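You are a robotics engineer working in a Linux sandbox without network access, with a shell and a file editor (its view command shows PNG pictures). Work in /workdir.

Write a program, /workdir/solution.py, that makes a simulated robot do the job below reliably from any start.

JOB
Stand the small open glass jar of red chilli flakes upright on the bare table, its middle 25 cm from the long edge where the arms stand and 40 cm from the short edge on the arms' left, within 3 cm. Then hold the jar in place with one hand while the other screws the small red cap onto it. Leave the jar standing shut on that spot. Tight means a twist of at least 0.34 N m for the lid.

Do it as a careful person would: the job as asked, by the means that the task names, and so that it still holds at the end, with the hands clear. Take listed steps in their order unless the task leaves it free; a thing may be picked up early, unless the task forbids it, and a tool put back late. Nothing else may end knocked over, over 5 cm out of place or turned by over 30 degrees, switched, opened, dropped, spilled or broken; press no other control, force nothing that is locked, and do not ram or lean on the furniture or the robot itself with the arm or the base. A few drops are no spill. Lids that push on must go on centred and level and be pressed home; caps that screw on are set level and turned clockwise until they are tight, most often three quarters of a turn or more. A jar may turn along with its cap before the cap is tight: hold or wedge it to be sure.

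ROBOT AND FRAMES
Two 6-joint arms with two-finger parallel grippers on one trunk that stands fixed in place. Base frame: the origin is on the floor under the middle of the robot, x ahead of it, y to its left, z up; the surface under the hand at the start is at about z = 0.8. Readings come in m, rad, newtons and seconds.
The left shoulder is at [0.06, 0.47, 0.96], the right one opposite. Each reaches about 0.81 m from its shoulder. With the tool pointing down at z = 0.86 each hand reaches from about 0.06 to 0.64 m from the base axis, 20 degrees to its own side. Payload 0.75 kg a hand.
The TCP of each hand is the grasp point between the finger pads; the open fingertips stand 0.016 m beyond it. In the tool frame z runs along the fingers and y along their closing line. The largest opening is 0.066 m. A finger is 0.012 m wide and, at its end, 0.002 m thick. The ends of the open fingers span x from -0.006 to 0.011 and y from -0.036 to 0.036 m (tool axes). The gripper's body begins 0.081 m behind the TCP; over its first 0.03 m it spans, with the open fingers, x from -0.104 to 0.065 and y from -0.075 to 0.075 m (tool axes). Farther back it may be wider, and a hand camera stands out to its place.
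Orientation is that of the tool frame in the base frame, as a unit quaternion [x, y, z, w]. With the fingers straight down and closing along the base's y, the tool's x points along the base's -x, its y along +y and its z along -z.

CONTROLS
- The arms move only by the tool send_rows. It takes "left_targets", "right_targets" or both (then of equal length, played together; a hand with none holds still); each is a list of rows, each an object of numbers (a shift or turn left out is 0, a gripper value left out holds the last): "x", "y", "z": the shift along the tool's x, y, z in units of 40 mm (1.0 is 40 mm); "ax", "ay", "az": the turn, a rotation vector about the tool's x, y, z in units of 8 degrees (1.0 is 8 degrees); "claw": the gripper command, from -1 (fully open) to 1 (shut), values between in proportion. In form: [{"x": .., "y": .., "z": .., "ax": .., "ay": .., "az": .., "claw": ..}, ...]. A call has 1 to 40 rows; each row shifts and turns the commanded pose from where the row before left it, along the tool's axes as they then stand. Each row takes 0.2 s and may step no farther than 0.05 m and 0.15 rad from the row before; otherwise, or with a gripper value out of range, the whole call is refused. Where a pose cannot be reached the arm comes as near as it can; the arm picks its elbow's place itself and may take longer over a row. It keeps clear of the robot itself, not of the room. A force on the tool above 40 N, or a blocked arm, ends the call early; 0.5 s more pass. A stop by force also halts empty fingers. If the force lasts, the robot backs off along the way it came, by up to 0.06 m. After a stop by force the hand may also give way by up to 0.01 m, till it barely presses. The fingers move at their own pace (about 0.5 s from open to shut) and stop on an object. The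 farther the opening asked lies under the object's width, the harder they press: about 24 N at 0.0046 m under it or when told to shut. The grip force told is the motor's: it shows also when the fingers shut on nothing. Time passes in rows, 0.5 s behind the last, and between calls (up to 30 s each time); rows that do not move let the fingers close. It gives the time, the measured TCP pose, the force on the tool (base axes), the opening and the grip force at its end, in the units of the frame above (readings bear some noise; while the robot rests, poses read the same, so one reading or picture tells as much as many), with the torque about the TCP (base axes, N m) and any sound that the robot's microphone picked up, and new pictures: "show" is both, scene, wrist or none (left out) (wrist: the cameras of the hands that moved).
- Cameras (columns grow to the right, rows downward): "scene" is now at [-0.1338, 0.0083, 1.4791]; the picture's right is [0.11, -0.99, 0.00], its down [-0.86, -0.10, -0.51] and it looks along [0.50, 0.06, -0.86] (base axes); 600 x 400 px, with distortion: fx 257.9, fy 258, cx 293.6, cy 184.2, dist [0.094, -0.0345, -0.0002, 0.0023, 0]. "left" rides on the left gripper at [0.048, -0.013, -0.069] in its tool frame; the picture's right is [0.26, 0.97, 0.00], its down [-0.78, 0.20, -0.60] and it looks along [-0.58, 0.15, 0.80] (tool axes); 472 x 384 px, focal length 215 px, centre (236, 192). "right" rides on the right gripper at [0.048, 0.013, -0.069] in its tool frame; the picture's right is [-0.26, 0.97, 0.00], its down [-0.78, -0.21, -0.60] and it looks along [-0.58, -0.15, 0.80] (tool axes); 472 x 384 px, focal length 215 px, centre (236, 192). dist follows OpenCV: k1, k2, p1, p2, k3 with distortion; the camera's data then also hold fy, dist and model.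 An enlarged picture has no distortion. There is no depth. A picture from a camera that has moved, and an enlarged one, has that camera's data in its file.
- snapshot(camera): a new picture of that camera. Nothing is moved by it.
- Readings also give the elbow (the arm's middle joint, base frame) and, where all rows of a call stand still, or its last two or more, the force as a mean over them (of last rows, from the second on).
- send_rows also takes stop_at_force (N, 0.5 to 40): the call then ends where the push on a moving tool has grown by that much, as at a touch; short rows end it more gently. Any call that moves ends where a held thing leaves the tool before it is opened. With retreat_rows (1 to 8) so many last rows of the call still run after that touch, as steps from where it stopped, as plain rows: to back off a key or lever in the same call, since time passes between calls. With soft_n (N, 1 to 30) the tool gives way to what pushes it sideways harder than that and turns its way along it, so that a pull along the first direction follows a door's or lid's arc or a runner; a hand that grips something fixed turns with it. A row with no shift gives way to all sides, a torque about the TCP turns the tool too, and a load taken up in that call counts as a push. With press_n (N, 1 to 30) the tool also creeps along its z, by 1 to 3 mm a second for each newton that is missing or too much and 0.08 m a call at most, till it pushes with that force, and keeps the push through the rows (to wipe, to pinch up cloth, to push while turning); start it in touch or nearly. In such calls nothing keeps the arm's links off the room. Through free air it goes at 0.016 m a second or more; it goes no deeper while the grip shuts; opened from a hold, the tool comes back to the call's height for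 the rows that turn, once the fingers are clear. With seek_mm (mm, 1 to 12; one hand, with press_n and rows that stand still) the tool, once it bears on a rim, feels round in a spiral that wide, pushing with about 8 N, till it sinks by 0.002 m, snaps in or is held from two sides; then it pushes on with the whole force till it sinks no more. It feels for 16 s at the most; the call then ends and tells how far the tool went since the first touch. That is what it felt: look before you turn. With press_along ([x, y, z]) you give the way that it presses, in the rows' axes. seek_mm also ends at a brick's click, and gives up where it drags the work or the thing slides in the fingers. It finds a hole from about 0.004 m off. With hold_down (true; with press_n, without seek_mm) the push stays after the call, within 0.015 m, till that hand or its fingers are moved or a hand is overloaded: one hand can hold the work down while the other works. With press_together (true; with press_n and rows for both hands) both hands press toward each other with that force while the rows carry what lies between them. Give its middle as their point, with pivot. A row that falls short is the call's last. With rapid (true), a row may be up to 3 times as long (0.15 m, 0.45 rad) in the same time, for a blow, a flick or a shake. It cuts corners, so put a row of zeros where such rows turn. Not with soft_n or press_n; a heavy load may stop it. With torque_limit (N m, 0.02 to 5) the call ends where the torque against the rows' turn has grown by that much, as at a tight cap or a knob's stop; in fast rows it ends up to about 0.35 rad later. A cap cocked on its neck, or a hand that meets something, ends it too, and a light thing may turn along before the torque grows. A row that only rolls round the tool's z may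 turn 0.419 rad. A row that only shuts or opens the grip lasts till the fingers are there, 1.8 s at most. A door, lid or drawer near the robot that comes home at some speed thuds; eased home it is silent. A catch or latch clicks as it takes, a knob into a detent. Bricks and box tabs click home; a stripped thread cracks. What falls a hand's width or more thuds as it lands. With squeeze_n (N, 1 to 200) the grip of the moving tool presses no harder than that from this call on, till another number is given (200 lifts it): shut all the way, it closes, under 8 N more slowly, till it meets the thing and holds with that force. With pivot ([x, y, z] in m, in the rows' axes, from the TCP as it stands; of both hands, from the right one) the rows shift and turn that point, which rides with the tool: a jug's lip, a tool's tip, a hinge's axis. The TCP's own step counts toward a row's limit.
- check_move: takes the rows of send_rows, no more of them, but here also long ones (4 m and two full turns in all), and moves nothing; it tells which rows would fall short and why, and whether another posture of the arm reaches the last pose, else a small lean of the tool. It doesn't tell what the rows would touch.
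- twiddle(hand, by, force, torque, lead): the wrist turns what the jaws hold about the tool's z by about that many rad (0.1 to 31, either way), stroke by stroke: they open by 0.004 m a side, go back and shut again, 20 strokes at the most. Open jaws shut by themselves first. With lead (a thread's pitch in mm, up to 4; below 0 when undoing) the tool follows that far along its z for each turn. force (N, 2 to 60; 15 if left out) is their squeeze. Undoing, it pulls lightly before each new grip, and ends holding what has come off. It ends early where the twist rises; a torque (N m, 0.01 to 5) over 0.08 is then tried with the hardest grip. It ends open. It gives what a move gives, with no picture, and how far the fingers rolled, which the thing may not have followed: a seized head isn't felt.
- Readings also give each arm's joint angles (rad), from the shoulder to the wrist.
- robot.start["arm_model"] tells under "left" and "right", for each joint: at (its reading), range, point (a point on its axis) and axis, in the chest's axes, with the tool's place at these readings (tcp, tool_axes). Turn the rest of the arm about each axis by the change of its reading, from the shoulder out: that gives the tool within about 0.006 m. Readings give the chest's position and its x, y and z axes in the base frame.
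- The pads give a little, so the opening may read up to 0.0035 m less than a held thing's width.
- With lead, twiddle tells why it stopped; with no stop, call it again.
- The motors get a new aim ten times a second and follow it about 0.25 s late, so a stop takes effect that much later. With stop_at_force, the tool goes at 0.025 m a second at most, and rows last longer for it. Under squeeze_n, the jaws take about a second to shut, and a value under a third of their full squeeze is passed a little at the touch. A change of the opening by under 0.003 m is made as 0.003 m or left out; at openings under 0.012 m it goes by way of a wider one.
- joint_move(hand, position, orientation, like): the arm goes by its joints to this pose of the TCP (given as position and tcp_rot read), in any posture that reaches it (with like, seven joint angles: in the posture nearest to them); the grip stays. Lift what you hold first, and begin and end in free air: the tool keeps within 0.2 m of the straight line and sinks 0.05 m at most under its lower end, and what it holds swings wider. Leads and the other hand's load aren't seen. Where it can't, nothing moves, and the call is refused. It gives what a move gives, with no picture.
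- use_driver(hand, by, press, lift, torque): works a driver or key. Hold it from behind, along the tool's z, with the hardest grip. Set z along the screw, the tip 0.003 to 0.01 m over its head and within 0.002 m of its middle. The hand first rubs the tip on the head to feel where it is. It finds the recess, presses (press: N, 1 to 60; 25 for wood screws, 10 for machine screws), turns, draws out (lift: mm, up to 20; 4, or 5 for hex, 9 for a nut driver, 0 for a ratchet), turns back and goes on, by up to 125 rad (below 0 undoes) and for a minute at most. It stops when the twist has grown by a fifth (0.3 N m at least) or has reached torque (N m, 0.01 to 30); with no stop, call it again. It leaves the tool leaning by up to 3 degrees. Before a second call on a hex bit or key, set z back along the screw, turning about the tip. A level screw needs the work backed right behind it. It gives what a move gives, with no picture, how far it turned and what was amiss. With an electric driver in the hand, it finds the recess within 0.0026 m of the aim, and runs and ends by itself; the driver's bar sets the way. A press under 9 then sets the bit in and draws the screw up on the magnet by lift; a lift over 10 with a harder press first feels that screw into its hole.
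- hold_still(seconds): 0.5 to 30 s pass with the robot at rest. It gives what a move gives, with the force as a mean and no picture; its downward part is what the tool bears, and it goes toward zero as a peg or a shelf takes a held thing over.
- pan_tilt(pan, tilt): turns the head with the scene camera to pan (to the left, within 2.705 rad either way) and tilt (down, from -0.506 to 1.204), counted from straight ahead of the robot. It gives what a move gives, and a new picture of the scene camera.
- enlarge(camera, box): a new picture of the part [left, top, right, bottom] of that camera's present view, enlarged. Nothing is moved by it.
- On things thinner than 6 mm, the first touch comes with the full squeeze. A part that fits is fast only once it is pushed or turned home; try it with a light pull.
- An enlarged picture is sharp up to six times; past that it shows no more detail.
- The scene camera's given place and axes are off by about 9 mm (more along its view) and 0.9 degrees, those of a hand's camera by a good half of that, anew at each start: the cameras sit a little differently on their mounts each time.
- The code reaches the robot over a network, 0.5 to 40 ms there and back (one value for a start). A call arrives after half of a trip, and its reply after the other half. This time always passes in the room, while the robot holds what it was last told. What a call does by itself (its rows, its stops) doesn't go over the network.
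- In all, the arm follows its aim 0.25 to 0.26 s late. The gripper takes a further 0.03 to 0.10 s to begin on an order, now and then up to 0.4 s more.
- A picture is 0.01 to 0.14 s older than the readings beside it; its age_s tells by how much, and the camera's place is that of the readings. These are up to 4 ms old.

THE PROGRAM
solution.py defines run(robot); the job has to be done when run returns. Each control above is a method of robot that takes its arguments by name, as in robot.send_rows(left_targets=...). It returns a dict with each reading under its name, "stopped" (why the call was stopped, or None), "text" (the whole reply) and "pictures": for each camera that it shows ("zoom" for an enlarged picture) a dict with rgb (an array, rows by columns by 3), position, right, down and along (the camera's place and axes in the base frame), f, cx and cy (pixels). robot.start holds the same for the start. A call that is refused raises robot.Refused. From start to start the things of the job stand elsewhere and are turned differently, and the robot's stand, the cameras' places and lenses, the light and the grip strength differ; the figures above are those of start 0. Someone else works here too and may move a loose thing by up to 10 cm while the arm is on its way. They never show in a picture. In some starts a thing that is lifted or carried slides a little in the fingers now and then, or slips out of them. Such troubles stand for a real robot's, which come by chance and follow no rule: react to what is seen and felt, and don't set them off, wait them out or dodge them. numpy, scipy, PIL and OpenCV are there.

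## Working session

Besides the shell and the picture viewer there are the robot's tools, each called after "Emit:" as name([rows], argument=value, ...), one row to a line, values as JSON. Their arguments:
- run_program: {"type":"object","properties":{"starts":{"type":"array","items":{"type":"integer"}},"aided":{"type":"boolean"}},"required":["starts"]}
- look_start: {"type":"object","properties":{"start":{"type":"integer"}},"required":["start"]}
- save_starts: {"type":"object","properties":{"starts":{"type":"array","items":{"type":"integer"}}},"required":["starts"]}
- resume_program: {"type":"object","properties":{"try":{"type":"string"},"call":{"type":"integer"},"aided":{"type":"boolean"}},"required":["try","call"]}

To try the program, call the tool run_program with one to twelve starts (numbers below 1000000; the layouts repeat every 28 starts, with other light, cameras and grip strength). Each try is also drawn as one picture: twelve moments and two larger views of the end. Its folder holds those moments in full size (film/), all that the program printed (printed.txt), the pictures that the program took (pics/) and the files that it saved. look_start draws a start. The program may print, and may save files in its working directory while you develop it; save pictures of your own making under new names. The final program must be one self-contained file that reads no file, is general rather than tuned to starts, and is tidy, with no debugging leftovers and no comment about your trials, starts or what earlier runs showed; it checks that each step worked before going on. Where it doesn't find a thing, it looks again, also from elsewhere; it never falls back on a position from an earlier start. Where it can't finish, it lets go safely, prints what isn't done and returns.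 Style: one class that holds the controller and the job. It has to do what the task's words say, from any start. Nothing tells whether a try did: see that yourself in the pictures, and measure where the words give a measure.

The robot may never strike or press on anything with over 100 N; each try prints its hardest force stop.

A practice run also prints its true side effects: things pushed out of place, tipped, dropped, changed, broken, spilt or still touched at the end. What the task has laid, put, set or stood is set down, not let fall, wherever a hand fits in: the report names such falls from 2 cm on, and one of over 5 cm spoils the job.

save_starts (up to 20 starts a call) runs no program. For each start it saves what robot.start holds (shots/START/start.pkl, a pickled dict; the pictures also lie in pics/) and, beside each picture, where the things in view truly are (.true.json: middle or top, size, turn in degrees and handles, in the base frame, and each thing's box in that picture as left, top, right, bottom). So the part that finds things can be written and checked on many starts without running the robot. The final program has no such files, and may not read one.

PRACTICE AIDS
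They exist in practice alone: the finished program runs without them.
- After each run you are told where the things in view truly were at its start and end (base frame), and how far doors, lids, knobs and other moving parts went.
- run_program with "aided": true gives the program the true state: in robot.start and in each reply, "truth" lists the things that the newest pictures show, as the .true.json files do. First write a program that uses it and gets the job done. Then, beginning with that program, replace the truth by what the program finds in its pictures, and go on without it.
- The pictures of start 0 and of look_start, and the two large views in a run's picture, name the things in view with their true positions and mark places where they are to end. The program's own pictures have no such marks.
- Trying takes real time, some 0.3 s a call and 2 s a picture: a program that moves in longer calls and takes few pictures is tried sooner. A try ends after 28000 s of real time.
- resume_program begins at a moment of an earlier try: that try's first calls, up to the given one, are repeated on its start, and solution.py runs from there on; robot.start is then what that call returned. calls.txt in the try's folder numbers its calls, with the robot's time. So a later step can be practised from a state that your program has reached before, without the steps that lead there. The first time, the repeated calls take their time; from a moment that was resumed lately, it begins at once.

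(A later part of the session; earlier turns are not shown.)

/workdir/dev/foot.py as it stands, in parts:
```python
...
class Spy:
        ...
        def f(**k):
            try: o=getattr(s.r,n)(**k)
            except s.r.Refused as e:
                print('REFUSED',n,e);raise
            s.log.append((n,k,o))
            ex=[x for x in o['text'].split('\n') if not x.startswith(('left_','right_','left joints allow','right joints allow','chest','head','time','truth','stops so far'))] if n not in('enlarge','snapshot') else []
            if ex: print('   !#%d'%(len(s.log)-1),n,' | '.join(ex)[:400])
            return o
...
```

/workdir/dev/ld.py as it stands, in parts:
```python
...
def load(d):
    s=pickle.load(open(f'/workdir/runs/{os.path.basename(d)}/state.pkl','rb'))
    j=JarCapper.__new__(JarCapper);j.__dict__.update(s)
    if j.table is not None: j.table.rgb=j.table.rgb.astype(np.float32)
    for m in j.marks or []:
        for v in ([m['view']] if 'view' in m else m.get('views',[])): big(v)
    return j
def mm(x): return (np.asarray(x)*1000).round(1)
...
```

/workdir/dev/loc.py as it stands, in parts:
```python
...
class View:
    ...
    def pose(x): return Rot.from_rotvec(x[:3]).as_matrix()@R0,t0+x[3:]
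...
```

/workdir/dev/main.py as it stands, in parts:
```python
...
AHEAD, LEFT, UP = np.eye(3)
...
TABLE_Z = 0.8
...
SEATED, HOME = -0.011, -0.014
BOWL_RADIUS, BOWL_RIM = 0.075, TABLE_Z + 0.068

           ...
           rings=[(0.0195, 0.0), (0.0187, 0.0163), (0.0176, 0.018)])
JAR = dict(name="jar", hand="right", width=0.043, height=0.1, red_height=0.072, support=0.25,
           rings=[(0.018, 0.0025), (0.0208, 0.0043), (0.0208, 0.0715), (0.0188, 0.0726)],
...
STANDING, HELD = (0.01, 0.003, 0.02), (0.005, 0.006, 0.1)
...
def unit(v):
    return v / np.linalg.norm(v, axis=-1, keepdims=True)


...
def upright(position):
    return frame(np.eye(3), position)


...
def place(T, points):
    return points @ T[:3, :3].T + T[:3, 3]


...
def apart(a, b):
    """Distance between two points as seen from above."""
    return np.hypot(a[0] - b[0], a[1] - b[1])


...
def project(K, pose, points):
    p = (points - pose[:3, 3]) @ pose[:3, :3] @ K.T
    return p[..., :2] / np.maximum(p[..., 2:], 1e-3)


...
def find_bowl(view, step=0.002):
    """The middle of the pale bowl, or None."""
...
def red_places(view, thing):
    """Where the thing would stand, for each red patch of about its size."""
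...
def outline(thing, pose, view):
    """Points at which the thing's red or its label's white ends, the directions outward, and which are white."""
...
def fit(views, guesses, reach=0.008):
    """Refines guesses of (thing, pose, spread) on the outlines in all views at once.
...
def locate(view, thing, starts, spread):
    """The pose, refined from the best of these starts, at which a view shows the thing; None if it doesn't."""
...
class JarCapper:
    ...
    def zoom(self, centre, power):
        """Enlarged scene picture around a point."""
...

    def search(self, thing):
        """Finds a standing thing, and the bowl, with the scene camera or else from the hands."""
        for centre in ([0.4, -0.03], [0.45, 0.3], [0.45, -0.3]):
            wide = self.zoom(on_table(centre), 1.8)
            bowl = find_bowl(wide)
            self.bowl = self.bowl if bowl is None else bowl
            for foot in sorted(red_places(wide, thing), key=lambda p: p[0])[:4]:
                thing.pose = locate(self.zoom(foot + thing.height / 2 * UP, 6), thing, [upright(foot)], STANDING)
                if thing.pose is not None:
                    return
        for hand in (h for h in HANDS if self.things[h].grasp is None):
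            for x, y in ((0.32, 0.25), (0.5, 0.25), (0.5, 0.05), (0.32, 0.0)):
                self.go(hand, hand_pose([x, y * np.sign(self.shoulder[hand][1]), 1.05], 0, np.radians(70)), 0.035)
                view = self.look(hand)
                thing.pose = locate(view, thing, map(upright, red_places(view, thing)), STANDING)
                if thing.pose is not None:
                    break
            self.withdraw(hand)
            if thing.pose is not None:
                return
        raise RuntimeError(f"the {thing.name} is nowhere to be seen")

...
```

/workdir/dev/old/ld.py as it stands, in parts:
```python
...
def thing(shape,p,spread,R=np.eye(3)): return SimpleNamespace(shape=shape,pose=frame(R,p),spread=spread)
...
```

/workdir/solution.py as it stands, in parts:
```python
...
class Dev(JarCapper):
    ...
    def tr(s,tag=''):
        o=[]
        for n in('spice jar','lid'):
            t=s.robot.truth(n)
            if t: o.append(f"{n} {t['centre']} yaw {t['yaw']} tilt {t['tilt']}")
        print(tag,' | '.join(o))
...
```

```bash
cd /workdir; sed -n 740,1010p dev/main.py
```

```text
            self.go(hand, shifted(grasp_pose(), offset), within=(0.004, 0.006, 0.03))
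            self.confirm(thing, self.look(hand))
        for _ in range(3):
            self.go(hand, grasp_pose(), 0.008, within)
            self.confirm(thing, *self.hand_views(hand))
            if is_within(pose_gap(grasp_pose(), self.tool(hand)), (2 * within[0], 2 * within[1], 1)):
                break
        self.shut(thing)

    def shut(self, thing):
        gap = self.grip(thing.hand, 0)
        if not -0.006 < gap - thing.width < 0.003:
            raise RuntimeError(f"the fingers didn't close on the {thing.name}")
        thing.grasp = np.linalg.inv(self.tool(thing.hand)) @ thing.pose
        self.check_hold(thing)

    def carry(self, thing, foot, pace=0.015, within=None, heading=None, axis=UP, touching=False):
        """Takes a held thing's foot to a point, with its axis upright."""
        R = self.tool(thing.hand)[:3, :3]
        heading = self.bearing(thing.hand, foot) if heading is None else heading
        R = turn((heading - np.arctan2(-R[0, 1], R[1, 1])) * UP) @ R
        R = turn(np.cross(R @ thing.grasp[:3, 2], axis)) @ R
        self.go(thing.hand, frame(R, foot - R @ thing.grasp[:3, 3]), pace, within, touching)

    def foot(self, thing):
        return place(self.tool(thing.hand), thing.grasp[:3, 3])

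    def set_down(self, thing, point, heading=None):
        """Lowers a held thing till the table bears it, and lets go."""
        self.carry(thing, point + 0.012 * UP, 0.012, (0.003, 0.004, 0.02), heading)
        self.check_hold(thing)
        for depth in (0.003, 0.006, 0.009):
            self.carry(thing, point - depth * UP, 0.004, heading=heading, touching=True)
            if self.foot(thing)[2] > point[2] - depth + 0.002 and self.foot(thing)[2] < point[2] + 0.002:
                break
        thing.pose = upright(on_table(self.foot(thing)))
        self.grip(thing.hand, OPEN)

    # The job

    def prepare(self):
        for hand in HANDS:
            self.withdraw(hand)
        self.survey()
        self.learn_arm("left", [(0.33, 0.3, 0.98, 0.6, 90), (0.45, 0.15, 0.96, -1.9, 90), (0.35, 0.12, 0.96, 0.9, 90),
                                (0.4, 0.25, 1.02, -0.6, 90), (0.42, 0.2, 1.0, 1.5, 90)])
        self.learn_arm("right", [(0.33, -0.25, 1.02, 1.9, 90), (0.36, -0.05, 1.0, 0.2, 90), (0.45, 0.05, 1.0, 0.9, 55),
                                 (0.4, 0.0, 1.02, 0.9, 70), (0.35, 0.1, 1.0, 1.1, 50)])
        self.goal = find_goal(self.table)
        if self.goal is None:
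            raise RuntimeError("the table's edges don't show")

    def choose_spot(self):
        """The place well inside the tolerance that eases the left arm's reach and clears the bowl."""
        def worth(spot):
            room = self.room(self.jar_pose(spot, HOLD_HEIGHT, HOLD_PITCH))
            stretch = max(apart(spot, self.shoulder["left"]) - 0.54, 0)
            return 2 * min(room, 0.012) - stretch - 0.3 * apart(spot, self.goal)

        self.spot = max((self.goal + distance * level(heading) for distance in np.linspace(0, 0.018, 4)
                         for heading in np.arange(0, 2 * np.pi, 0.25)), key=worth)

    def cap_heading(self):
        """The left hand's heading in mid stroke, where it best clears the right hand."""
        return self.bearing("right", self.goal)

    def take_cap(self):
        """Picks the cap up and holds it low, out of the right arm's way."""
        cap = self.cap
        self.search(self.jar)
        self.search(cap)
        usual = self.cap_heading() - HALF_STROKE

        def grasp_pose(heading):
            return hand_pose(place(cap.pose, CAP_HEIGHT * UP), heading)

        heading = max(usual + np.arange(-1.5, 1.8, 0.25),
                      key=lambda h: min(self.room(grasp_pose(h), self.jar), 0.03) - 0.002 * abs(h - usual))
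        self.close_in(cap, lambda: grasp_pose(heading), [0.14 * UP, 0.04 * UP], (0.001, 0.001, 0.012))
        self.carry(cap, self.foot(cap) + 0.015 * UP, 0.008, heading=heading)
        self.check_hold(cap)
        self.carry(cap, self.goal + [-0.06, 0.24, 0.015], 0.02, heading=usual)

    def fetch_jar(self):
        """Lifts the jar from above, as out of the bowl, and stands it where it can be taken from the side."""
        jar = self.jar

        def grasp_pose():
            return self.jar_pose(jar.pose[:3, 3], PICK_HEIGHT, PICK_PITCH)

        def worth(point):
            return min(self.room(self.jar_pose(point, HOLD_HEIGHT, HOLD_PITCH)), 0.02) - 0.1 * apart(point, self.goal)

        back = -grasp_pose()[:3, 2]
        self.close_in(jar, grasp_pose, [0.15 * back, 0.085 * back], (0.0015, 0.003, 0.015))
        halt = max((on_table(self.shoulder["right"]) + 0.655 * level(self.bearing("right", self.goal) + swing)
                    for swing in np.arange(0, 0.21, 0.02)), key=worth)
        start = self.foot(jar)
        self.carry(jar, start + 0.012 * UP, 0.006)
        self.check_hold(jar)
        high = on_table(start) + (BOWL_RIM - TABLE_Z + 0.025) * UP
        self.carry(jar, high)
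        self.check_hold(jar)
        self.carry(jar, high + unit(halt - on_table(start)) * min(apart(halt, start), 0.125))
        self.set_down(jar, halt)
        for pitch in np.linspace(PICK_PITCH, HOLD_PITCH, 4)[1:-1]:
            self.go("right", self.jar_pose(jar.pose[:3, 3], HOLD_HEIGHT + 0.015, pitch))

    def hold_jar(self, offsets):
        self.close_in(self.jar, lambda: self.jar_pose(self.jar.pose[:3, 3], HOLD_HEIGHT, HOLD_PITCH), offsets,
                      (0.002, 0.003, 0.015))

    def stand_jar(self):
        """Ends with the jar on its spot and the right hand holding it from the side."""
        jar = self.jar
        self.search(jar)
        self.choose_spot()
        foot = jar.pose[:3, 3]
        if (0.6 < apart(foot, self.shoulder["right"]) < 0.78
                and self.room(self.jar_pose(foot, HOLD_HEIGHT, HOLD_PITCH)) > 0):
            self.hold_jar([0.12 * UP - 0.04 * level(self.bearing("right", foot)), 0.07 * UP, 0.015 * UP])
        else:
            self.fetch_jar()
            self.hold_jar([0.015 * UP])
        for _ in range(3):
            if apart(jar.pose[:3, 3], self.spot) < 0.006 and tilt(jar.pose) < 0.04:
                break
            self.carry(jar, self.foot(jar) + 0.012 * UP, 0.005)
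            self.set_down(jar, self.spot)
            self.hold_jar([0.012 * UP])
        if apart(jar.pose[:3, 3], self.goal) > TOLERANCE - 0.005:
            raise RuntimeError("the jar doesn't stand on its spot")
        self.standing = True

    def bring_cap(self):
        cap, heading = self.cap, self.cap_heading() - HALF_STROKE
        beside = on_table(self.jar.pose[:3, 3]) - 0.1 * level(self.bearing("left", self.spot))
        self.check_hold(cap)
        self.carry(cap, beside + 0.115 * UP, heading=heading)
        self.check_hold(cap)

    def seat_cap(self):
        """Lowers the cap over the neck, which it passes only when centred within a millimetre."""
        cap, jar, heading = self.cap, self.jar, self.cap_heading() - HALF_STROKE
        self.carry(cap, place(jar.pose, (jar.height + 0.012) * UP), 0.012, (0.003, 0.004, 0.02), heading)
        self.gauge()
        for attempt in range(7):
            aside = 0.001 * min(attempt, 1) * level(2.4 * attempt)
            self.carry(cap, place(jar.pose, (jar.height + 0.005) * UP) + aside, 0.005, (0.0015, 0.002, 0.015), heading,
                       jar.pose[:3, 2])
            offset = self.gauge()
            for _ in range(4):
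                if apart(offset, aside) < 0.0005:
                    break
                self.ease_cap((aside - offset) * [1, 1, 0])
                offset = self.gauge()
            self.ease_cap(-(offset[2] + 0.005) * UP, touching=True)
            for _ in range(4):
                offset = self.gauge()
                if offset[2] < -0.003:
                    self.ease_cap((SEATED - offset[2]) * UP, touching=True)
                    if self.let_cap_settle():
                        return
                    break
                self.ease_cap(np.r_[(aside - offset)[:2], -0.005 - offset[2]], touching=True)
            self.ease_cap((0.007 - self.gauge()[2]) * UP)
        raise RuntimeError("the cap doesn't go over the neck")

    def let_cap_settle(self):
        """Opens the fingers a little; True if the cap lies level on the thread, else it is gripped again."""
        cap, jar = self.cap, self.jar
        self.grip("left", cap.width + 0.009)
        cap.pose = jar.pose @ upright((jar.height + SEATED) * UP)
        self.seated = self.gauge()[2] < SEATED + 0.002 and tilt(cap.pose, jar.pose[:3, 2]) < 0.08
        if not self.seated:
            self.regrip_cap(self.cap_heading() - HALF_STROKE)
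        return self.seated

    def regrip_cap(self, heading):
        """Rolls the opened hand to heading and grips the cap on the jar squarely; gives the wrist's friction."""
        cap = self.cap
        self.grip("left", cap.width + 0.009)
        q, R = self.joints("left"), self.tool("left")
        q[ROLL] += heading - np.arctan2(-R[0, 1], R[1, 1])
        self.drive("left", q)
        friction = -self.twist()
        for _ in range(3):
            self.confirm(cap, *self.hand_views("left"))
            goal = hand_pose(place(cap.pose, CAP_HEIGHT * UP), heading)
            if is_within(pose_gap(goal, self.tool("left")), (0.002, 0.003, 0.04)):
                break
            self.go("left", goal, 0.004, (0.0012, 0.002, 0.015))
        self.shut(cap)
        return friction

    def twist(self):
        """The left wrist's torque against a clockwise turn."""
        return -self.forward("left", self.joints("left"))[:3, 2] @ self.state["left_torque"]

    def screw_cap(self):
        """Turns the cap stroke by stroke till the twist is well past tight, or the jar begins to turn along."""
        frictions, twists = [], [0.0]
        for _ in range(8):
            frictions.append(self.regrip_cap(self.cap_heading() + HALF_STROKE))
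            end = self.joints("left")[ROLL] - 2 * HALF_STROKE
            while self.joints("left")[ROLL] > end + 0.03:
                q = self.joints("left")
                q[ROLL] = max(q[ROLL] - (0.25 if twists[-1] < 0.12 else 0.08), end)
                q[SHOULDER] += 0.004
                self.drive("left", q, touching=True)
                twists.append(self.twist() - np.clip(np.mean(frictions), 0.02, 0.1))
                if min(twists[-2:]) > TIGHT + 0.07 or min(twists[-5:]) > TIGHT:
                    if self.gauge()[2] > (SEATED + HOME) / 2:
                        raise RuntimeError("the cap binds before it is down")
                    self.tight = True
                    return
        raise RuntimeError("the cap doesn't get tight")

    def finish(self):
        """Lets go and checks from afar that the jar stands shut on its spot."""
        for hand in HANDS:
            self.withdraw(hand)
        view = self.zoom(place(self.jar.pose, 0.05 * UP), 6)
        self.confirm(self.jar, view)
        if apart(self.jar.pose[:3, 3], self.goal) > TOLERANCE - 0.004:
            self.standing = False
            raise RuntimeError("the jar has left its spot")

    def carry_on(self):
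        """Does the steps that are still open."""
        if self.goal is None:
            self.prepare()
        if not self.seated and self.cap.grasp is None:
            self.standing = False
            self.withdraw("right")
            self.take_cap()
        if not self.standing:
            self.stand_jar()
        if not self.seated:
            self.bring_cap()
            self.seat_cap()
        if not self.tight:
            self.screw_cap()
        self.finish()

    def regroup(self):
        """After a setback: parks the hands that hold nothing."""
        for hand in HANDS:
            if self.things[hand].grasp is None:
                self.withdraw(hand)

    def work(self):
        for _ in range(4):
            try:
                self.carry_on()
                print("The jar stands shut on its spot.")
                return
            except RuntimeError as setback:
                print(f"Setback: {setback}.")
                self.regroup()


def run(robot):
    JarCapper(robot).work()
```

```bash
cd /workdir; cat dev/foot.py; cat dev/ld.py; cat dev/mk.sh; cat dev/t.py
```

```text
import pickle,sys,time,traceback,functools
np.set_printoptions(precision=4,suppress=True,linewidth=200)
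NAMES={'jar':'spice jar','cap':'lid'}
class Spy:
    def __init__(s,r): s.r=r;s.start=r.start;s.Refused=r.Refused;s.log=[('start',{},r.start)];s.gaps={}
    def __getattr__(s,n):
        def f(**k):
            try: o=getattr(s.r,n)(**k)
            except s.r.Refused as e:
                print('REFUSED',n,e);raise
            s.log.append((n,k,o))
            ex=[x for x in o['text'].split('\n') if not x.startswith(('left_','right_','left joints allow','right joints allow','chest','head','time','truth','stops so far'))] if n not in('enlarge','snapshot') else []
            if ex: print('   !#%d'%(len(s.log)-1),n,' | '.join(ex)[:400])
            return o
        return f
    def truth(s,name):
        for n,k,o in s.log[::-1]:
            for th in o.get('truth') or []:
                if th['name']==name: return th
def mm(x): return (np.asarray(x)*1000).round(1)
def dg(x): return np.degrees(x).round(1)
def small(v): return SimpleNamespace(**{**v.__dict__,'rgb':v.rgb.astype(np.uint8)})
_locate,_fit=locate,fit
J=None;LAST=[]
def fit(views,guesses,*a):
    r=_fit(views,guesses,*a);LAST.append(r[1]);return r
def locate(view,thing,starts,spread):
    starts=list(starts);LAST.clear();p=_locate(view,thing,starts,spread)
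    t=J.robot.truth(NAMES[thing.name]);s='  locate #%d %s shares %s'%(len(J.robot.log)-1,thing.name,np.ravel(LAST[1::2]).round(2))
    if p is not None:
        s+=' foot %s tilt %s'%(mm(p[:3,3]),dg(p[:2,2]))
        if t: s+=' -truth %s (tilt %s)'%(mm(place(p,thing.height/2*UP)-t['centre']),t['tilt'])
        l=np.linalg.inv(J.tool(thing.hand))@p
        if np.linalg.norm(l[:3,3])<0.12: s+=' tcp-foot %s gap %s'%(mm(J.tool(thing.hand)[:3,3]-p[:3,3]),mm(J.state[thing.hand+'_finger_gap']))
    print(s);J.mark('locate',name=thing.name,view=small(view),starts=starts,spread=spread,pose=p);return p
class Dev(JarCapper):
    def __init__(s,r): s.marks=[];s.drives=[];super().__init__(r)
    def mark(s,tag,**k):
        s.marks.append(dict(tag=tag,call=len(s.robot.log)-1,q={h:s.joints(h) for h in HANDS},tool={h:s.tool(h) for h in HANDS},gap={h:s.state[h+'_finger_gap'] for h in HANDS},
            truth={n:s.robot.truth(n) for n in('spice jar','lid','cereal bowl')},**k))
    def look(s,hand):
        p0=s.camera(hand);n=len(s.sightings);v=super().look(hand);g=pose_gap(v.pose,p0)
        print('  look #%d'%(len(s.robot.log)-1),hand,len(s.sightings[-1].pairs[0]) if len(s.sightings)>n else 'unplaced','change',mm(g[:3]),dg(g[3:]),'play',dg(s.sightings[-1].play) if len(s.sightings)>n else '');return v
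    def drive(s,hand,target,*a,**k):
        q0=s.joints(hand);a0=s.aim[hand].copy();ok=super().drive(hand,target,*a,**k);g=pose_gap(s.tool(hand,target),s.tool(hand))
        print('    drive #%d'%(len(s.robot.log)-1),hand[0],s.robot.log[-1][0][:4],'at',mm(s.tool(hand)[:3,3]),'miss',mm(g[:3]),dg(np.linalg.norm(g[3:])),'F',s.state[hand+'_wrist_force'],'tw %.2f'%s.twist() if hand=='left' else '', 'rMz %.2f'%s.state['right_torque'][2],'gap',mm(s.state[hand+'_finger_gap']),'el %.2f'%s.joints(hand)[2],'t',s.state['time'])
        s.drives.append(dict(hand=hand,q0=q0,aim0=a0,target=target.copy(),aim=s.aim[hand].copy(),q=s.joints(hand),ok=ok,call=len(s.robot.log)-1,F=s.state[hand+'_wrist_force'],M=s.state[hand+'_torque']));return ok
    def hand_views(s,*h):
        s.views=super().hand_views(*h);return s.views
    def zoom(s,*a):
        s.zoomed=super().zoom(*a);return s.zoomed
    def gauge(s,*a,**k):
        LAST.clear();d=None
        try: d=super().gauge(*a,**k);return d
        finally:
            tj,tl=s.robot.truth('spice jar'),s.robot.truth('lid')
            print('  gauge #%d'%(len(s.robot.log)-1),'off',None if d is None else mm(d),'tilts',dg(s.jar.pose[:2,2]),dg(s.cap.pose[:2,2]),np.round(LAST[-1],2) if LAST else '','held' if s.cap.grasp is not None else 'free',*(('| truth',mm(np.array(tl['centre'])-tj['centre']-[0,0,0.059]),tj['tilt'],tl['tilt'],'yaw',tj['yaw'],tl['yaw']) if tj and tl else ()))
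            s.mark('gauge',views=[small(v) for v in s.views+[s.zoomed]],jar=s.jar.pose,cap=s.cap.pose,offset=d,held=s.cap.grasp is not None,tight=s.tight)
def stage(name):
    f=getattr(JarCapper,name)
    def g(s,*a,**k):
        print('==',name,*[x.name for x in a if hasattr(x,'name')],'#%d'%(len(s.robot.log)-1),'t',s.state['time'])
        if name in KEEP:
            d={k:v for k,v in s.__dict__.items() if k not in('robot','marks','drives','views','zoomed','table','state')}
            pickle.dump(d,open('at_%d.pkl'%(len(s.robot.log)-1),'wb'))
        r=f(s,*a,**k)
        if name=='prepare': print('  goal',mm(s.goal),'errors',dg(s.errors[7:13]),dg(s.errors[19:25]),mm(s.errors[6]))
        if name=='choose_spot': print('  spot',mm(s.spot),'bowl',s.bowl,'room',mm(s.room(s.jar_pose(s.spot,HOLD_HEIGHT,HOLD_PITCH))))
        return r
    setattr(Dev,name,g)
KEEP=('take_cap','stand_jar','bring_cap','seat_cap','screw_cap','finish','regroup')
for n in KEEP+('prepare','choose_spot','search','fetch_jar','hold_jar','set_down','shut','regrip_cap','let_cap_settle','withdraw'): stage(n)
def script(j,spy): j.work()
RESUME=None
def run(robot):
    global J
    spy=Spy(robot);f=open('out.txt','w');so=sys.stdout;sys.stdout=f
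    if RESUME:
        J=j=Dev.__new__(Dev);j.__dict__.update(pickle.load(open('/workdir/runs/%s/at_%d.pkl'%RESUME,'rb')));j.robot=spy;j.state=robot.start;j.marks=[];j.drives=[]
        j.table=pickle.load(open('/workdir/runs/%s/state.pkl'%RESUME[0],'rb'))['table'];j.table.rgb=j.table.rgb.astype(np.float32);j.table.pose=j.scene_camera()
    else: J=j=Dev(spy)
    try: script(j,spy)
    except Exception: traceback.print_exc(file=f);print('EXC',repr(sys.exc_info()[1]),file=so)
    finally:
        sys.stdout=so;f.close()
        print(*[l.strip() for l in open('out.txt') if l.startswith(('Setback','The jar','Not done'))])
        d={k:v for k,v in j.__dict__.items() if k not in('robot','views','zoomed')}
        if d.get('table') is not None: d['table']=SimpleNamespace(**{**d['table'].__dict__,'rgb':d['table'].rgb.astype(np.float16)})
        pickle.dump(d,open('state.pkl','wb'))
        pickle.dump([(n,k,{a:b for a,b in o.items() if a!='pictures'}) for n,k,o in spy.log],open('log.pkl','wb'))
import pickle,sys,glob,os,numpy as np,cv2
sys.path.insert(0,'/workdir/dev')
exec(open('/workdir/dev/main.py').read())
from mont import mont
np.set_printoptions(precision=4,suppress=True,linewidth=200)
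def big(v):
    v.rgb=v.rgb.astype(np.float32)
    if not hasattr(v,'play'): v.play=(0.003,0.001)
def load(d):
    s=pickle.load(open(f'/workdir/runs/{os.path.basename(d)}/state.pkl','rb'))
    j=JarCapper.__new__(JarCapper);j.__dict__.update(s)
    if j.table is not None: j.table.rgb=j.table.rgb.astype(np.float32)
    for m in j.marks or []:
        for v in ([m['view']] if 'view' in m else m.get('views',[])): big(v)
    return j
def mm(x): return (np.asarray(x)*1000).round(1)
def dg(x): return np.degrees(x).round(2)
cap,jar=SimpleNamespace(**CAP),SimpleNamespace(**JAR)
def draw(v,items,size=330,gain=1.3):
    P=np.vstack([project(v.K,v.pose,place(p,np.vstack([ring(0.028,-0.005),ring(0.028,t.height+0.005)]))) for t,p in items])
    lo=np.maximum(P.min(0),0);hi=np.minimum(P.max(0),v.rgb.shape[1::-1]);c=(lo+hi)/2;s=size/max((hi-lo).max(),10)
    A=np.array([[s,0,size/2-s*c[0]],[0,s,size/2-s*c[1]]])
    im=cv2.warpAffine(np.clip(v.rgb[...,::-1]*gain,0,255).astype(np.uint8),A,(size,size),flags=cv2.INTER_CUBIC)
    for t,p in items:
        for q in project(v.K,v.pose,place(p,outline(t,p,v)[0])): cv2.circle(im,tuple(np.round(A@np.r_[q,1]).astype(int).clip(-999,9999)),1,(0,255,0),-1)
    return im
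cat dev/main.py dev/foot.py ${1:+dev/$1.py} > solution.py
from ld import *
import time
for d in sorted(glob.glob('/workdir/runs/016_*'))+sorted(glob.glob('/workdir/runs/017_*'))+sorted(glob.glob('/workdir/runs/008_*'))+['007_start1','012_start0']:
    j=load(d);t=j.table;t0=time.time();g=find_goal(t);t1=time.time()-t0
    tr=j.marks[0]['truth'];lid=np.array(tr['lid']['centre']);b=find_bowl(t)
    print(d[-11:],'goal err',mm(g-lid-[0.11,0.06,0])[:2],'%.1fs'%t1,'bowl',mm(b-tr['cereal bowl']['centre'])[:2] if b is not None else None,'cap',[mm(p-lid)[:2].tolist() for p in red_places(t,cap)],'jar',[mm(p-tr['spice jar']['centre'])[:2].tolist() for p in red_places(t,jar)])
    if '016' in d:
        o=[]
        for m in j.marks:
            for th in (jar,cap):
                for p in red_places(m['view'],th):
                    s=upright(p)
                    for k in range(2): (s,),(sh,)=fit([m['view']],[(th,s,STANDING)])
                    o.append('%s %.2f d%.0f'%(th.name,sh,1e3*apart(p,s[:3,3])))
            o.append('|')
        print('       ',*o)
```

```bash
cd /workdir/dev; cat mont.py; cat > t.py <<'E'
from ld import *
ims=[]
for d in ['016_start5','016_start7','016_start16','016_start8']:
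    j=load(d)
    for m in j.marks:
        v=m['view'];tr=m['truth']
        im=np.clip(v.rgb[...,::-1],0,255).astype(np.uint8).copy()
        for th,col in ((jar,(0,255,0)),(cap,(255,0,0))):
            for p in red_places(v,th):
                s=upright(p)
                for k in range(2): (s,),(sh,)=fit([v],[(th,s,STANDING)])
                print(d,m.get('name'),th.name,round(sh,2),mm(p),mm(s[:3,3]),tr['spice jar']['centre'],tr['lid']['centre'])
                if th is jar:
                  for q in project(v.K,v.pose,place(s,outline(th,s,v)[0])): cv2.circle(im,tuple(np.round(q).astype(int).clip(-999,9999)),1,col,-1)
        ims.append(im)
print([i.shape for i in ims])
cv2.imwrite('o.png',np.vstack([np.hstack(ims[i:i+2]) for i in range(0,6,2)]))
E
python3 t.py
```

```text
import sys,cv2,numpy as np
def mont(files,out,cols,scale=1.0,labels=None):
    ims=[cv2.imread(f) if isinstance(f,str) else f for f in files]
    ims=[cv2.resize(i,None,fx=scale,fy=scale,interpolation=cv2.INTER_AREA if scale<1 else cv2.INTER_CUBIC) for i in ims]
    h=max(i.shape[0] for i in ims);w=max(i.shape[1] for i in ims)
    rows=(len(ims)+cols-1)//cols
    M=np.zeros((rows*h,cols*w,3),np.uint8)
    for k,i in enumerate(ims):
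        r,c=divmod(k,cols);M[r*h:r*h+i.shape[0],c*w:c*w+i.shape[1]]=i
        if labels: cv2.putText(M,str(labels[k]),(c*w+4,r*h+16),cv2.FONT_HERSHEY_SIMPLEX,0.5,(0,255,255),1)
    cv2.imwrite(out,M)
if __name__=='__main__':
    out=sys.argv[1];cols=int(sys.argv[2]);sc=float(sys.argv[3]);fs=sys.argv[4:]
    mont(fs,out,cols,sc,[f.split('/')[-1] for f in fs])
016_start5 None jar 0.18 [ 371.9 -181.1  800. ] [ 372.6 -182.2  799.8] [0.39, -0.174, 0.858] [0.35, 0.07, 0.809]
016_start5 None cap 0.28 [ 420.7 -200.2  800. ] [ 428.1 -199.   800.5] [0.39, -0.174, 0.858] [0.35, 0.07, 0.809]
016_start5 None jar 0.13 [293.3  56.1 800. ] [301.1  53.7 800.2] [0.39, -0.174, 0.858] [0.35, 0.07, 0.809]
016_start5 None cap 1.0 [334.3  60.3 800. ] [337.7  60.5 798.6] [0.39, -0.174, 0.858] [0.35, 0.07, 0.809]
016_start7 None jar 0.16 [ 313.8 -111.6  800. ] [ 313.4 -111.7  798.7] [0.316, -0.11, 0.858] [0.4, 0.07, 0.809]
016_start7 None cap 0.18 [ 356.9 -123.9  800. ] [ 353.9 -122.7  799.9] [0.316, -0.11, 0.858] [0.4, 0.07, 0.809]
016_start7 None jar 0.12 [358.9  59.1 800. ] [367.3  57.  800.3] [0.316, -0.11, 0.858] [0.4, 0.07, 0.809]
016_start7 None cap 1.0 [406.3  63.7 800. ] [410.7  64.  798. ] [0.316, -0.11, 0.858] [0.4, 0.07, 0.809]
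016_start16 None jar 0.15 [ 370.6 -125.1  800. ] [ 371.3 -125.   798.8] [0.39, -0.126, 0.858] [0.35, 0.02, 0.809]
016_start16 None jar 0.11 [295.2  18.3 800. ] [301.9  22.2 800.1] [0.39, -0.126, 0.858] [0.35, 0.02, 0.809]
016_start16 None cap 0.4 [ 419.2 -138.7  800. ] [ 425.7 -143.6  800.4] [0.39, -0.126, 0.858] [0.35, 0.02, 0.809]
016_start16 None cap 0.77 [336.4  18.8 800. ] [339.2  19.5 799.3] [0.39, -0.126, 0.858] [0.35, 0.02, 0.809]
016_start16 None jar 0.45 [ 370.5 -119.9  800. ] [ 380.9 -127.6  801.5] [0.39, -0.126, 0.858] [0.35, 0.02, 0.809]
016_start16 None jar 0.14 [295.1  18.7 800. ] [302.7  15.9 800.2] [0.39, -0.126, 0.858] [0.35, 0.02, 0.809]
016_start16 None cap 0.34 [ 419.1 -133.   800. ] [ 426.3 -136.5  801.8] [0.39, -0.126, 0.858] [0.35, 0.02, 0.809]
016_start16 None cap 1.0 [336.3  19.3 800. ] [339.2  19.3 799.4] [0.39, -0.126, 0.858] [0.35, 0.02, 0.809]
016_start8 None jar 0.64 [ 396.5 -163.   800. ] [ 404.  -165.1  804.7] [0.42, -0.16, 0.858] [0.35, 0.02, 0.809]
016_start8 None cap 0.36 [ 447.7 -180.3  800. ] [ 454.7 -178.2  800.9] [0.42, -0.16, 0.858] [0.35, 0.02, 0.809]
016_start8 None jar 0.12 [291.   15.1 800. ] [298.6  12.2 800.2] [0.42, -0.16, 0.858] [0.35, 0.02, 0.809]
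016_start8 None cap 1.0 [331.8  15.3 800. ] [335.3  15.2 798.5] [0.42, -0.16, 0.858] [0.35, 0.02, 0.809]
[(396, 600, 3), (396, 600, 3), (396, 600, 3), (396, 600, 3), (396, 600, 3), (396, 600, 3), (396, 600, 3), (396, 600, 3)]
```

View /workdir/dev/o.png

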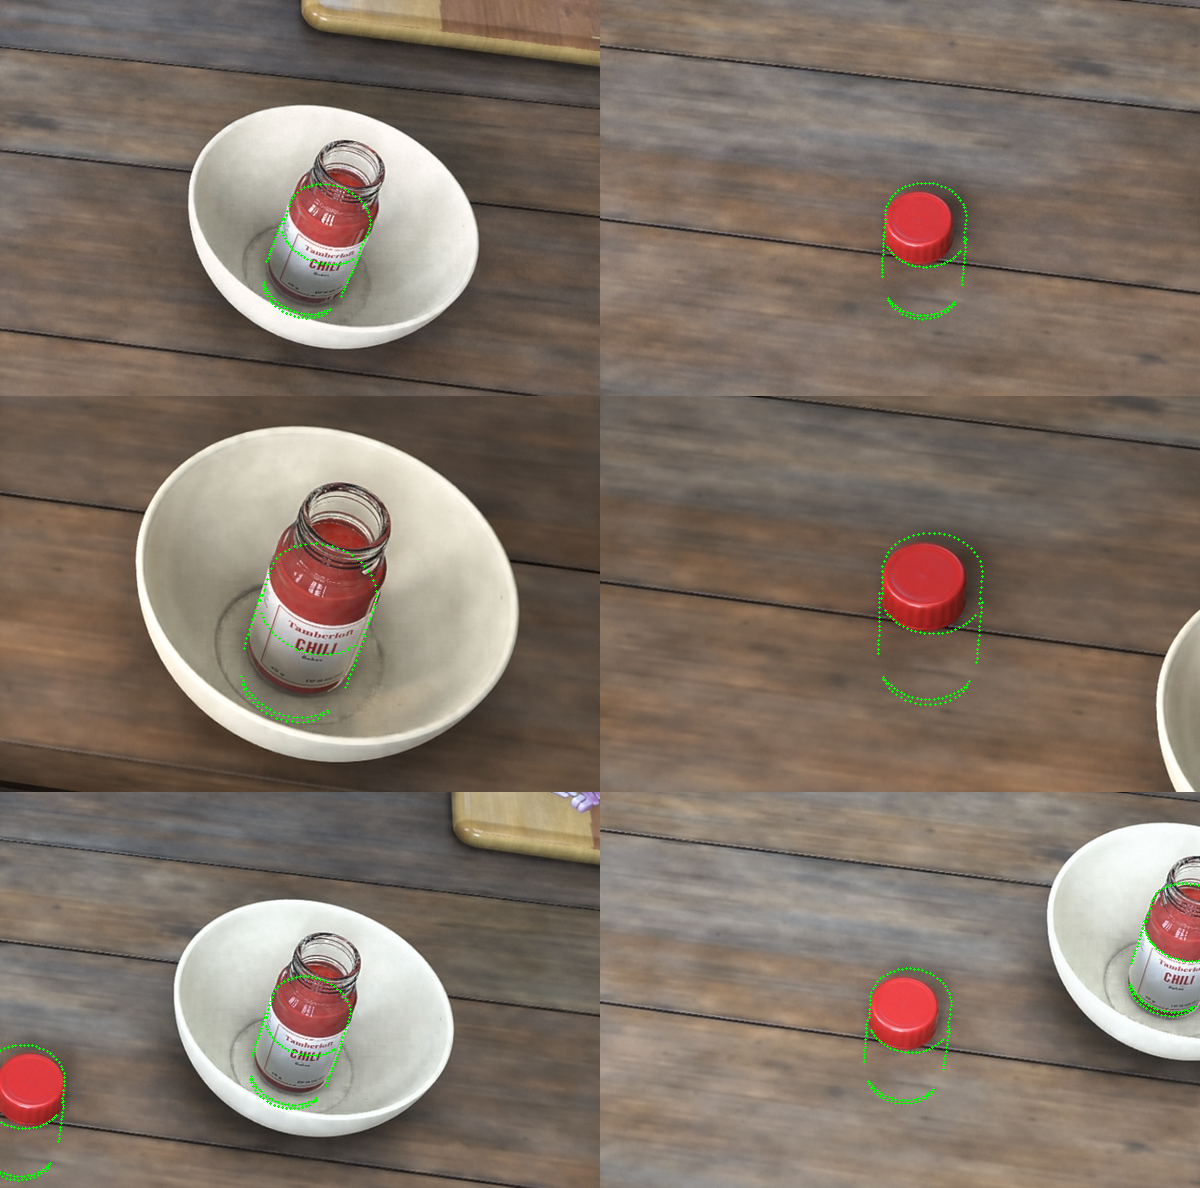

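```bash
cd /workdir/dev; python3 - <<'E'
s=open('main.py').read()
s=s.replace('''BOWL_RADIUS, BOWL_RIM = 0.075, TABLE_Z + 0.068''','''BOWL_RADIUS, BOWL_FLOOR, BOWL_RIM = 0.075, TABLE_Z + 0.008, TABLE_Z + 0.068''')
s=s.replace("height=0.1, red_height=0.072","height=0.1, red_height=0.063")
s=s.replace('''    def search(self, thing):
''','''    def make_out(self, thing, view, feet):
        """Whether the view shows the thing standing near one of these points, which then gives its pose."""
        starts = []
        for foot in feet:
            floor = BOWL_FLOOR if self.bowl is not None and apart(foot, self.bowl) < 0.05 else TABLE_Z
            away = unit((foot - view.pose[:3, 3]) * [1, 1, 0])
            starts += [upright(foot + (floor - TABLE_Z) * UP + depth * away) for depth in (-0.008, 0, 0.008)]
        thing.pose = locate(view, thing, starts, STANDING)
        return thing.pose is not None

    def search(self, thing):
''')
s=s.replace('''                thing.pose = locate(self.zoom(foot + thing.height / 2 * UP, 6), thing, [upright(foot)], STANDING)
                if thing.pose is not None:
                    return
''','''                if self.make_out(thing, self.zoom(foot + thing.height / 2 * UP, 6), [foot]):
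                    return
''')
s=s.replace('''                thing.pose = locate(view, thing, map(upright, red_places(view, thing)), STANDING)
                if thing.pose is not None:
                    break
''','''                if self.make_out(thing, view, red_places(view, thing)):
                    break
''')
open('main.py','w').write(s)
E
cat > t.py <<'E'
from ld import *
import time
for d in sorted(glob.glob('/workdir/runs/016_*')):
    j=load(d);j.bowl=find_bowl(j.table);o=[]
    m=j.marks[0];v=m['view'];t0=time.time()
    for foot in red_places(j.table,jar):
        floor = BOWL_FLOOR if j.bowl is not None and apart(foot, j.bowl) < 0.05 else TABLE_Z
        if floor==TABLE_Z: continue
        away = unit((foot - v.pose[:3, 3]) * [1, 1, 0])
        for dp in (-0.016,-0.008,0,0.008,0.016):
            s=upright(foot + (floor - TABLE_Z) * UP + dp * away)
            for k in range(2): (s,),(sh,)=fit([v],[(jar,s,STANDING)])
            o.append('%.2f(%.0f)'%(sh,1e3*(s[:3,3]-foot)@away))
    print(d[-11:],*o,'%.1fs'%(time.time()-t0))
E
python3 t.py; cd ..; sh dev/mk.sh
```

```text
016_start10 0.58(-0) 0.60(2) 0.61(2) 0.61(3) 0.59(2) 0.2s
016_start12 0.73(-6) 0.73(-6) 0.73(-6) 0.73(-6) 0.73(-4) 0.2s
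016_start13 0.65(-4) 0.65(-4) 0.65(-4) 0.65(-4) 0.06(12) 0.2s
016_start14 0.64(-11) 0.62(-10) 0.62(-10) 0.62(-9) 0.07(23) 0.2s
016_start16 0.10(-14) 0.57(0) 0.57(0) 0.57(1) 0.57(0) 0.2s
/016_start2 0.61(-5) 0.61(-5) 0.61(-5) 0.61(-5) 0.61(-5) 0.2s
/016_start4 0.57(-2) 0.57(-2) 0.57(-1) 0.57(-1) 0.57(-2) 0.2s
/016_start5 0.15(-13) 0.45(-2) 0.45(-2) 0.45(-2) 0.45(-2) 0.2s
/016_start6 0.66(-9) 0.66(-9) 0.65(-9) 0.65(-8) 0.63(-6) 0.3s
/016_start7 0.12(-15) 0.66(2) 0.67(2) 0.67(2) 0.04(21) 0.2s
/016_start8 0.64(-2) 0.64(-2) 0.64(-2) 0.64(-2) 0.63(-1) 0.2s
/016_start9 0.68(-6) 0.67(-6) 0.67(-5) 0.66(-5) 0.66(-4) 0.2s
```

Emit:
run_program(starts=[1,2], aided=true)

```text
start 1: the program ran to its end; ended at 182 s after 133 calls; force stops 0; side effects: spice chilli is still touched; picture: runs/020_start1/film.png
truly, at the start (base frame, m): spice jar middle [0.39, -0.162, 0.858], turned -90.0 degrees; cereal bowl middle [0.39, -0.162, 0.834], turned -90.0 degrees; lid middle [0.35, 0.07, 0.809], turned -90.0 degrees; onion piece middle [0.64, -0.282, 0.82], turned 49.0 degrees; kitchen scale tare button middle [0.524, 0.34, 0.819], slid to -0.0 (shut 0.0, open 0.002); onion piece middle [0.646, -0.308, 0.822], turned -90.0 degrees; onion piece middle [0.658, -0.259, 0.82], turned 47.0 degrees; onion piece middle [0.659, -0.277, 0.82], turned -90.0 degrees; onion piece middle [0.665, -0.338, 0.83], turned -87.0 degrees; onion piece middle [0.66, -0.342, 0.822], turned -90.0 degrees; onion piece middle [0.681, -0.256, 0.82], turned -149.0 degrees; onion piece middle [0.663, -0.381, 0.822], turned -90.0 degrees; onion piece middle [0.706, -0.249, 0.821], turned -90.0 degrees; onion piece middle [0.69, -0.361, 0.832], turned -91.0 degrees; onion piece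 middle [0.715, -0.267, 0.83], turned -86.0 degrees; onion piece middle [0.709, -0.326, 0.836], turned -92.0 degrees
truly, at the end (base frame, m): spice jar middle [0.463, 0.129, 0.85], turned -87.0 degrees; lid middle [0.463, 0.128, 0.898], turned -91.0 degrees; kitchen scale tare button middle [0.524, 0.34, 0.819], slid to -0.0 (shut 0.0, open 0.002); cereal bowl middle [0.39, -0.162, 0.834], turned -90.0 degrees; kitchen scale middle [0.61, 0.395, 0.809], turned -90.0 degrees; onion piece middle [0.658, -0.259, 0.82], turned 47.0 degrees
truly, parts that move: kitchen scale tare button slides from 0 (shut) to 2 (open) mm: -0 at the start, -0 to -0 on the way, -0 at the end
Setback: the cap isn't where it was. Setback: the cap isn't where it was. Setback: the cap isn't where it was. Setback: the cap isn't where it was.

start 2: the program ran to its end; ended at 236 s after 175 calls; force stops 0; side effects: spice chilli is still touched; picture: runs/020_start2/film.png
truly, at the start (base frame, m): spice jar middle [0.39, -0.223, 0.858], turned -90.0 degrees; plank table top [0.77, -0.39, 0.8], turned -90.0 degrees; lid middle [0.35, 0.07, 0.809], turned -90.0 degrees; cereal bowl middle [0.39, -0.223, 0.834], turned -90.0 degrees
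truly, at the end (base frame, m): spice jar middle [0.465, 0.124, 0.85], turned -71.0 degrees; lid middle [0.465, 0.124, 0.898], turned -103.0 degrees; kitchen scale tare button middle [0.524, 0.34, 0.819], slid to -0.0 (shut 0.0, open 0.002); kitchen scale middle [0.61, 0.395, 0.809], turned -90.0 degrees; cereal bowl middle [0.39, -0.223, 0.834], turned -90.0 degrees
truly, parts that move: kitchen scale tare button slides from 0 (shut) to 2 (open) mm: -0 at the start, -0 to -0 on the way, -0 at the end
Setback: the cap isn't where it was. Setback: the cap isn't where it was. Setback: the cap isn't where it was. Setback: the cap isn't where it was.
```

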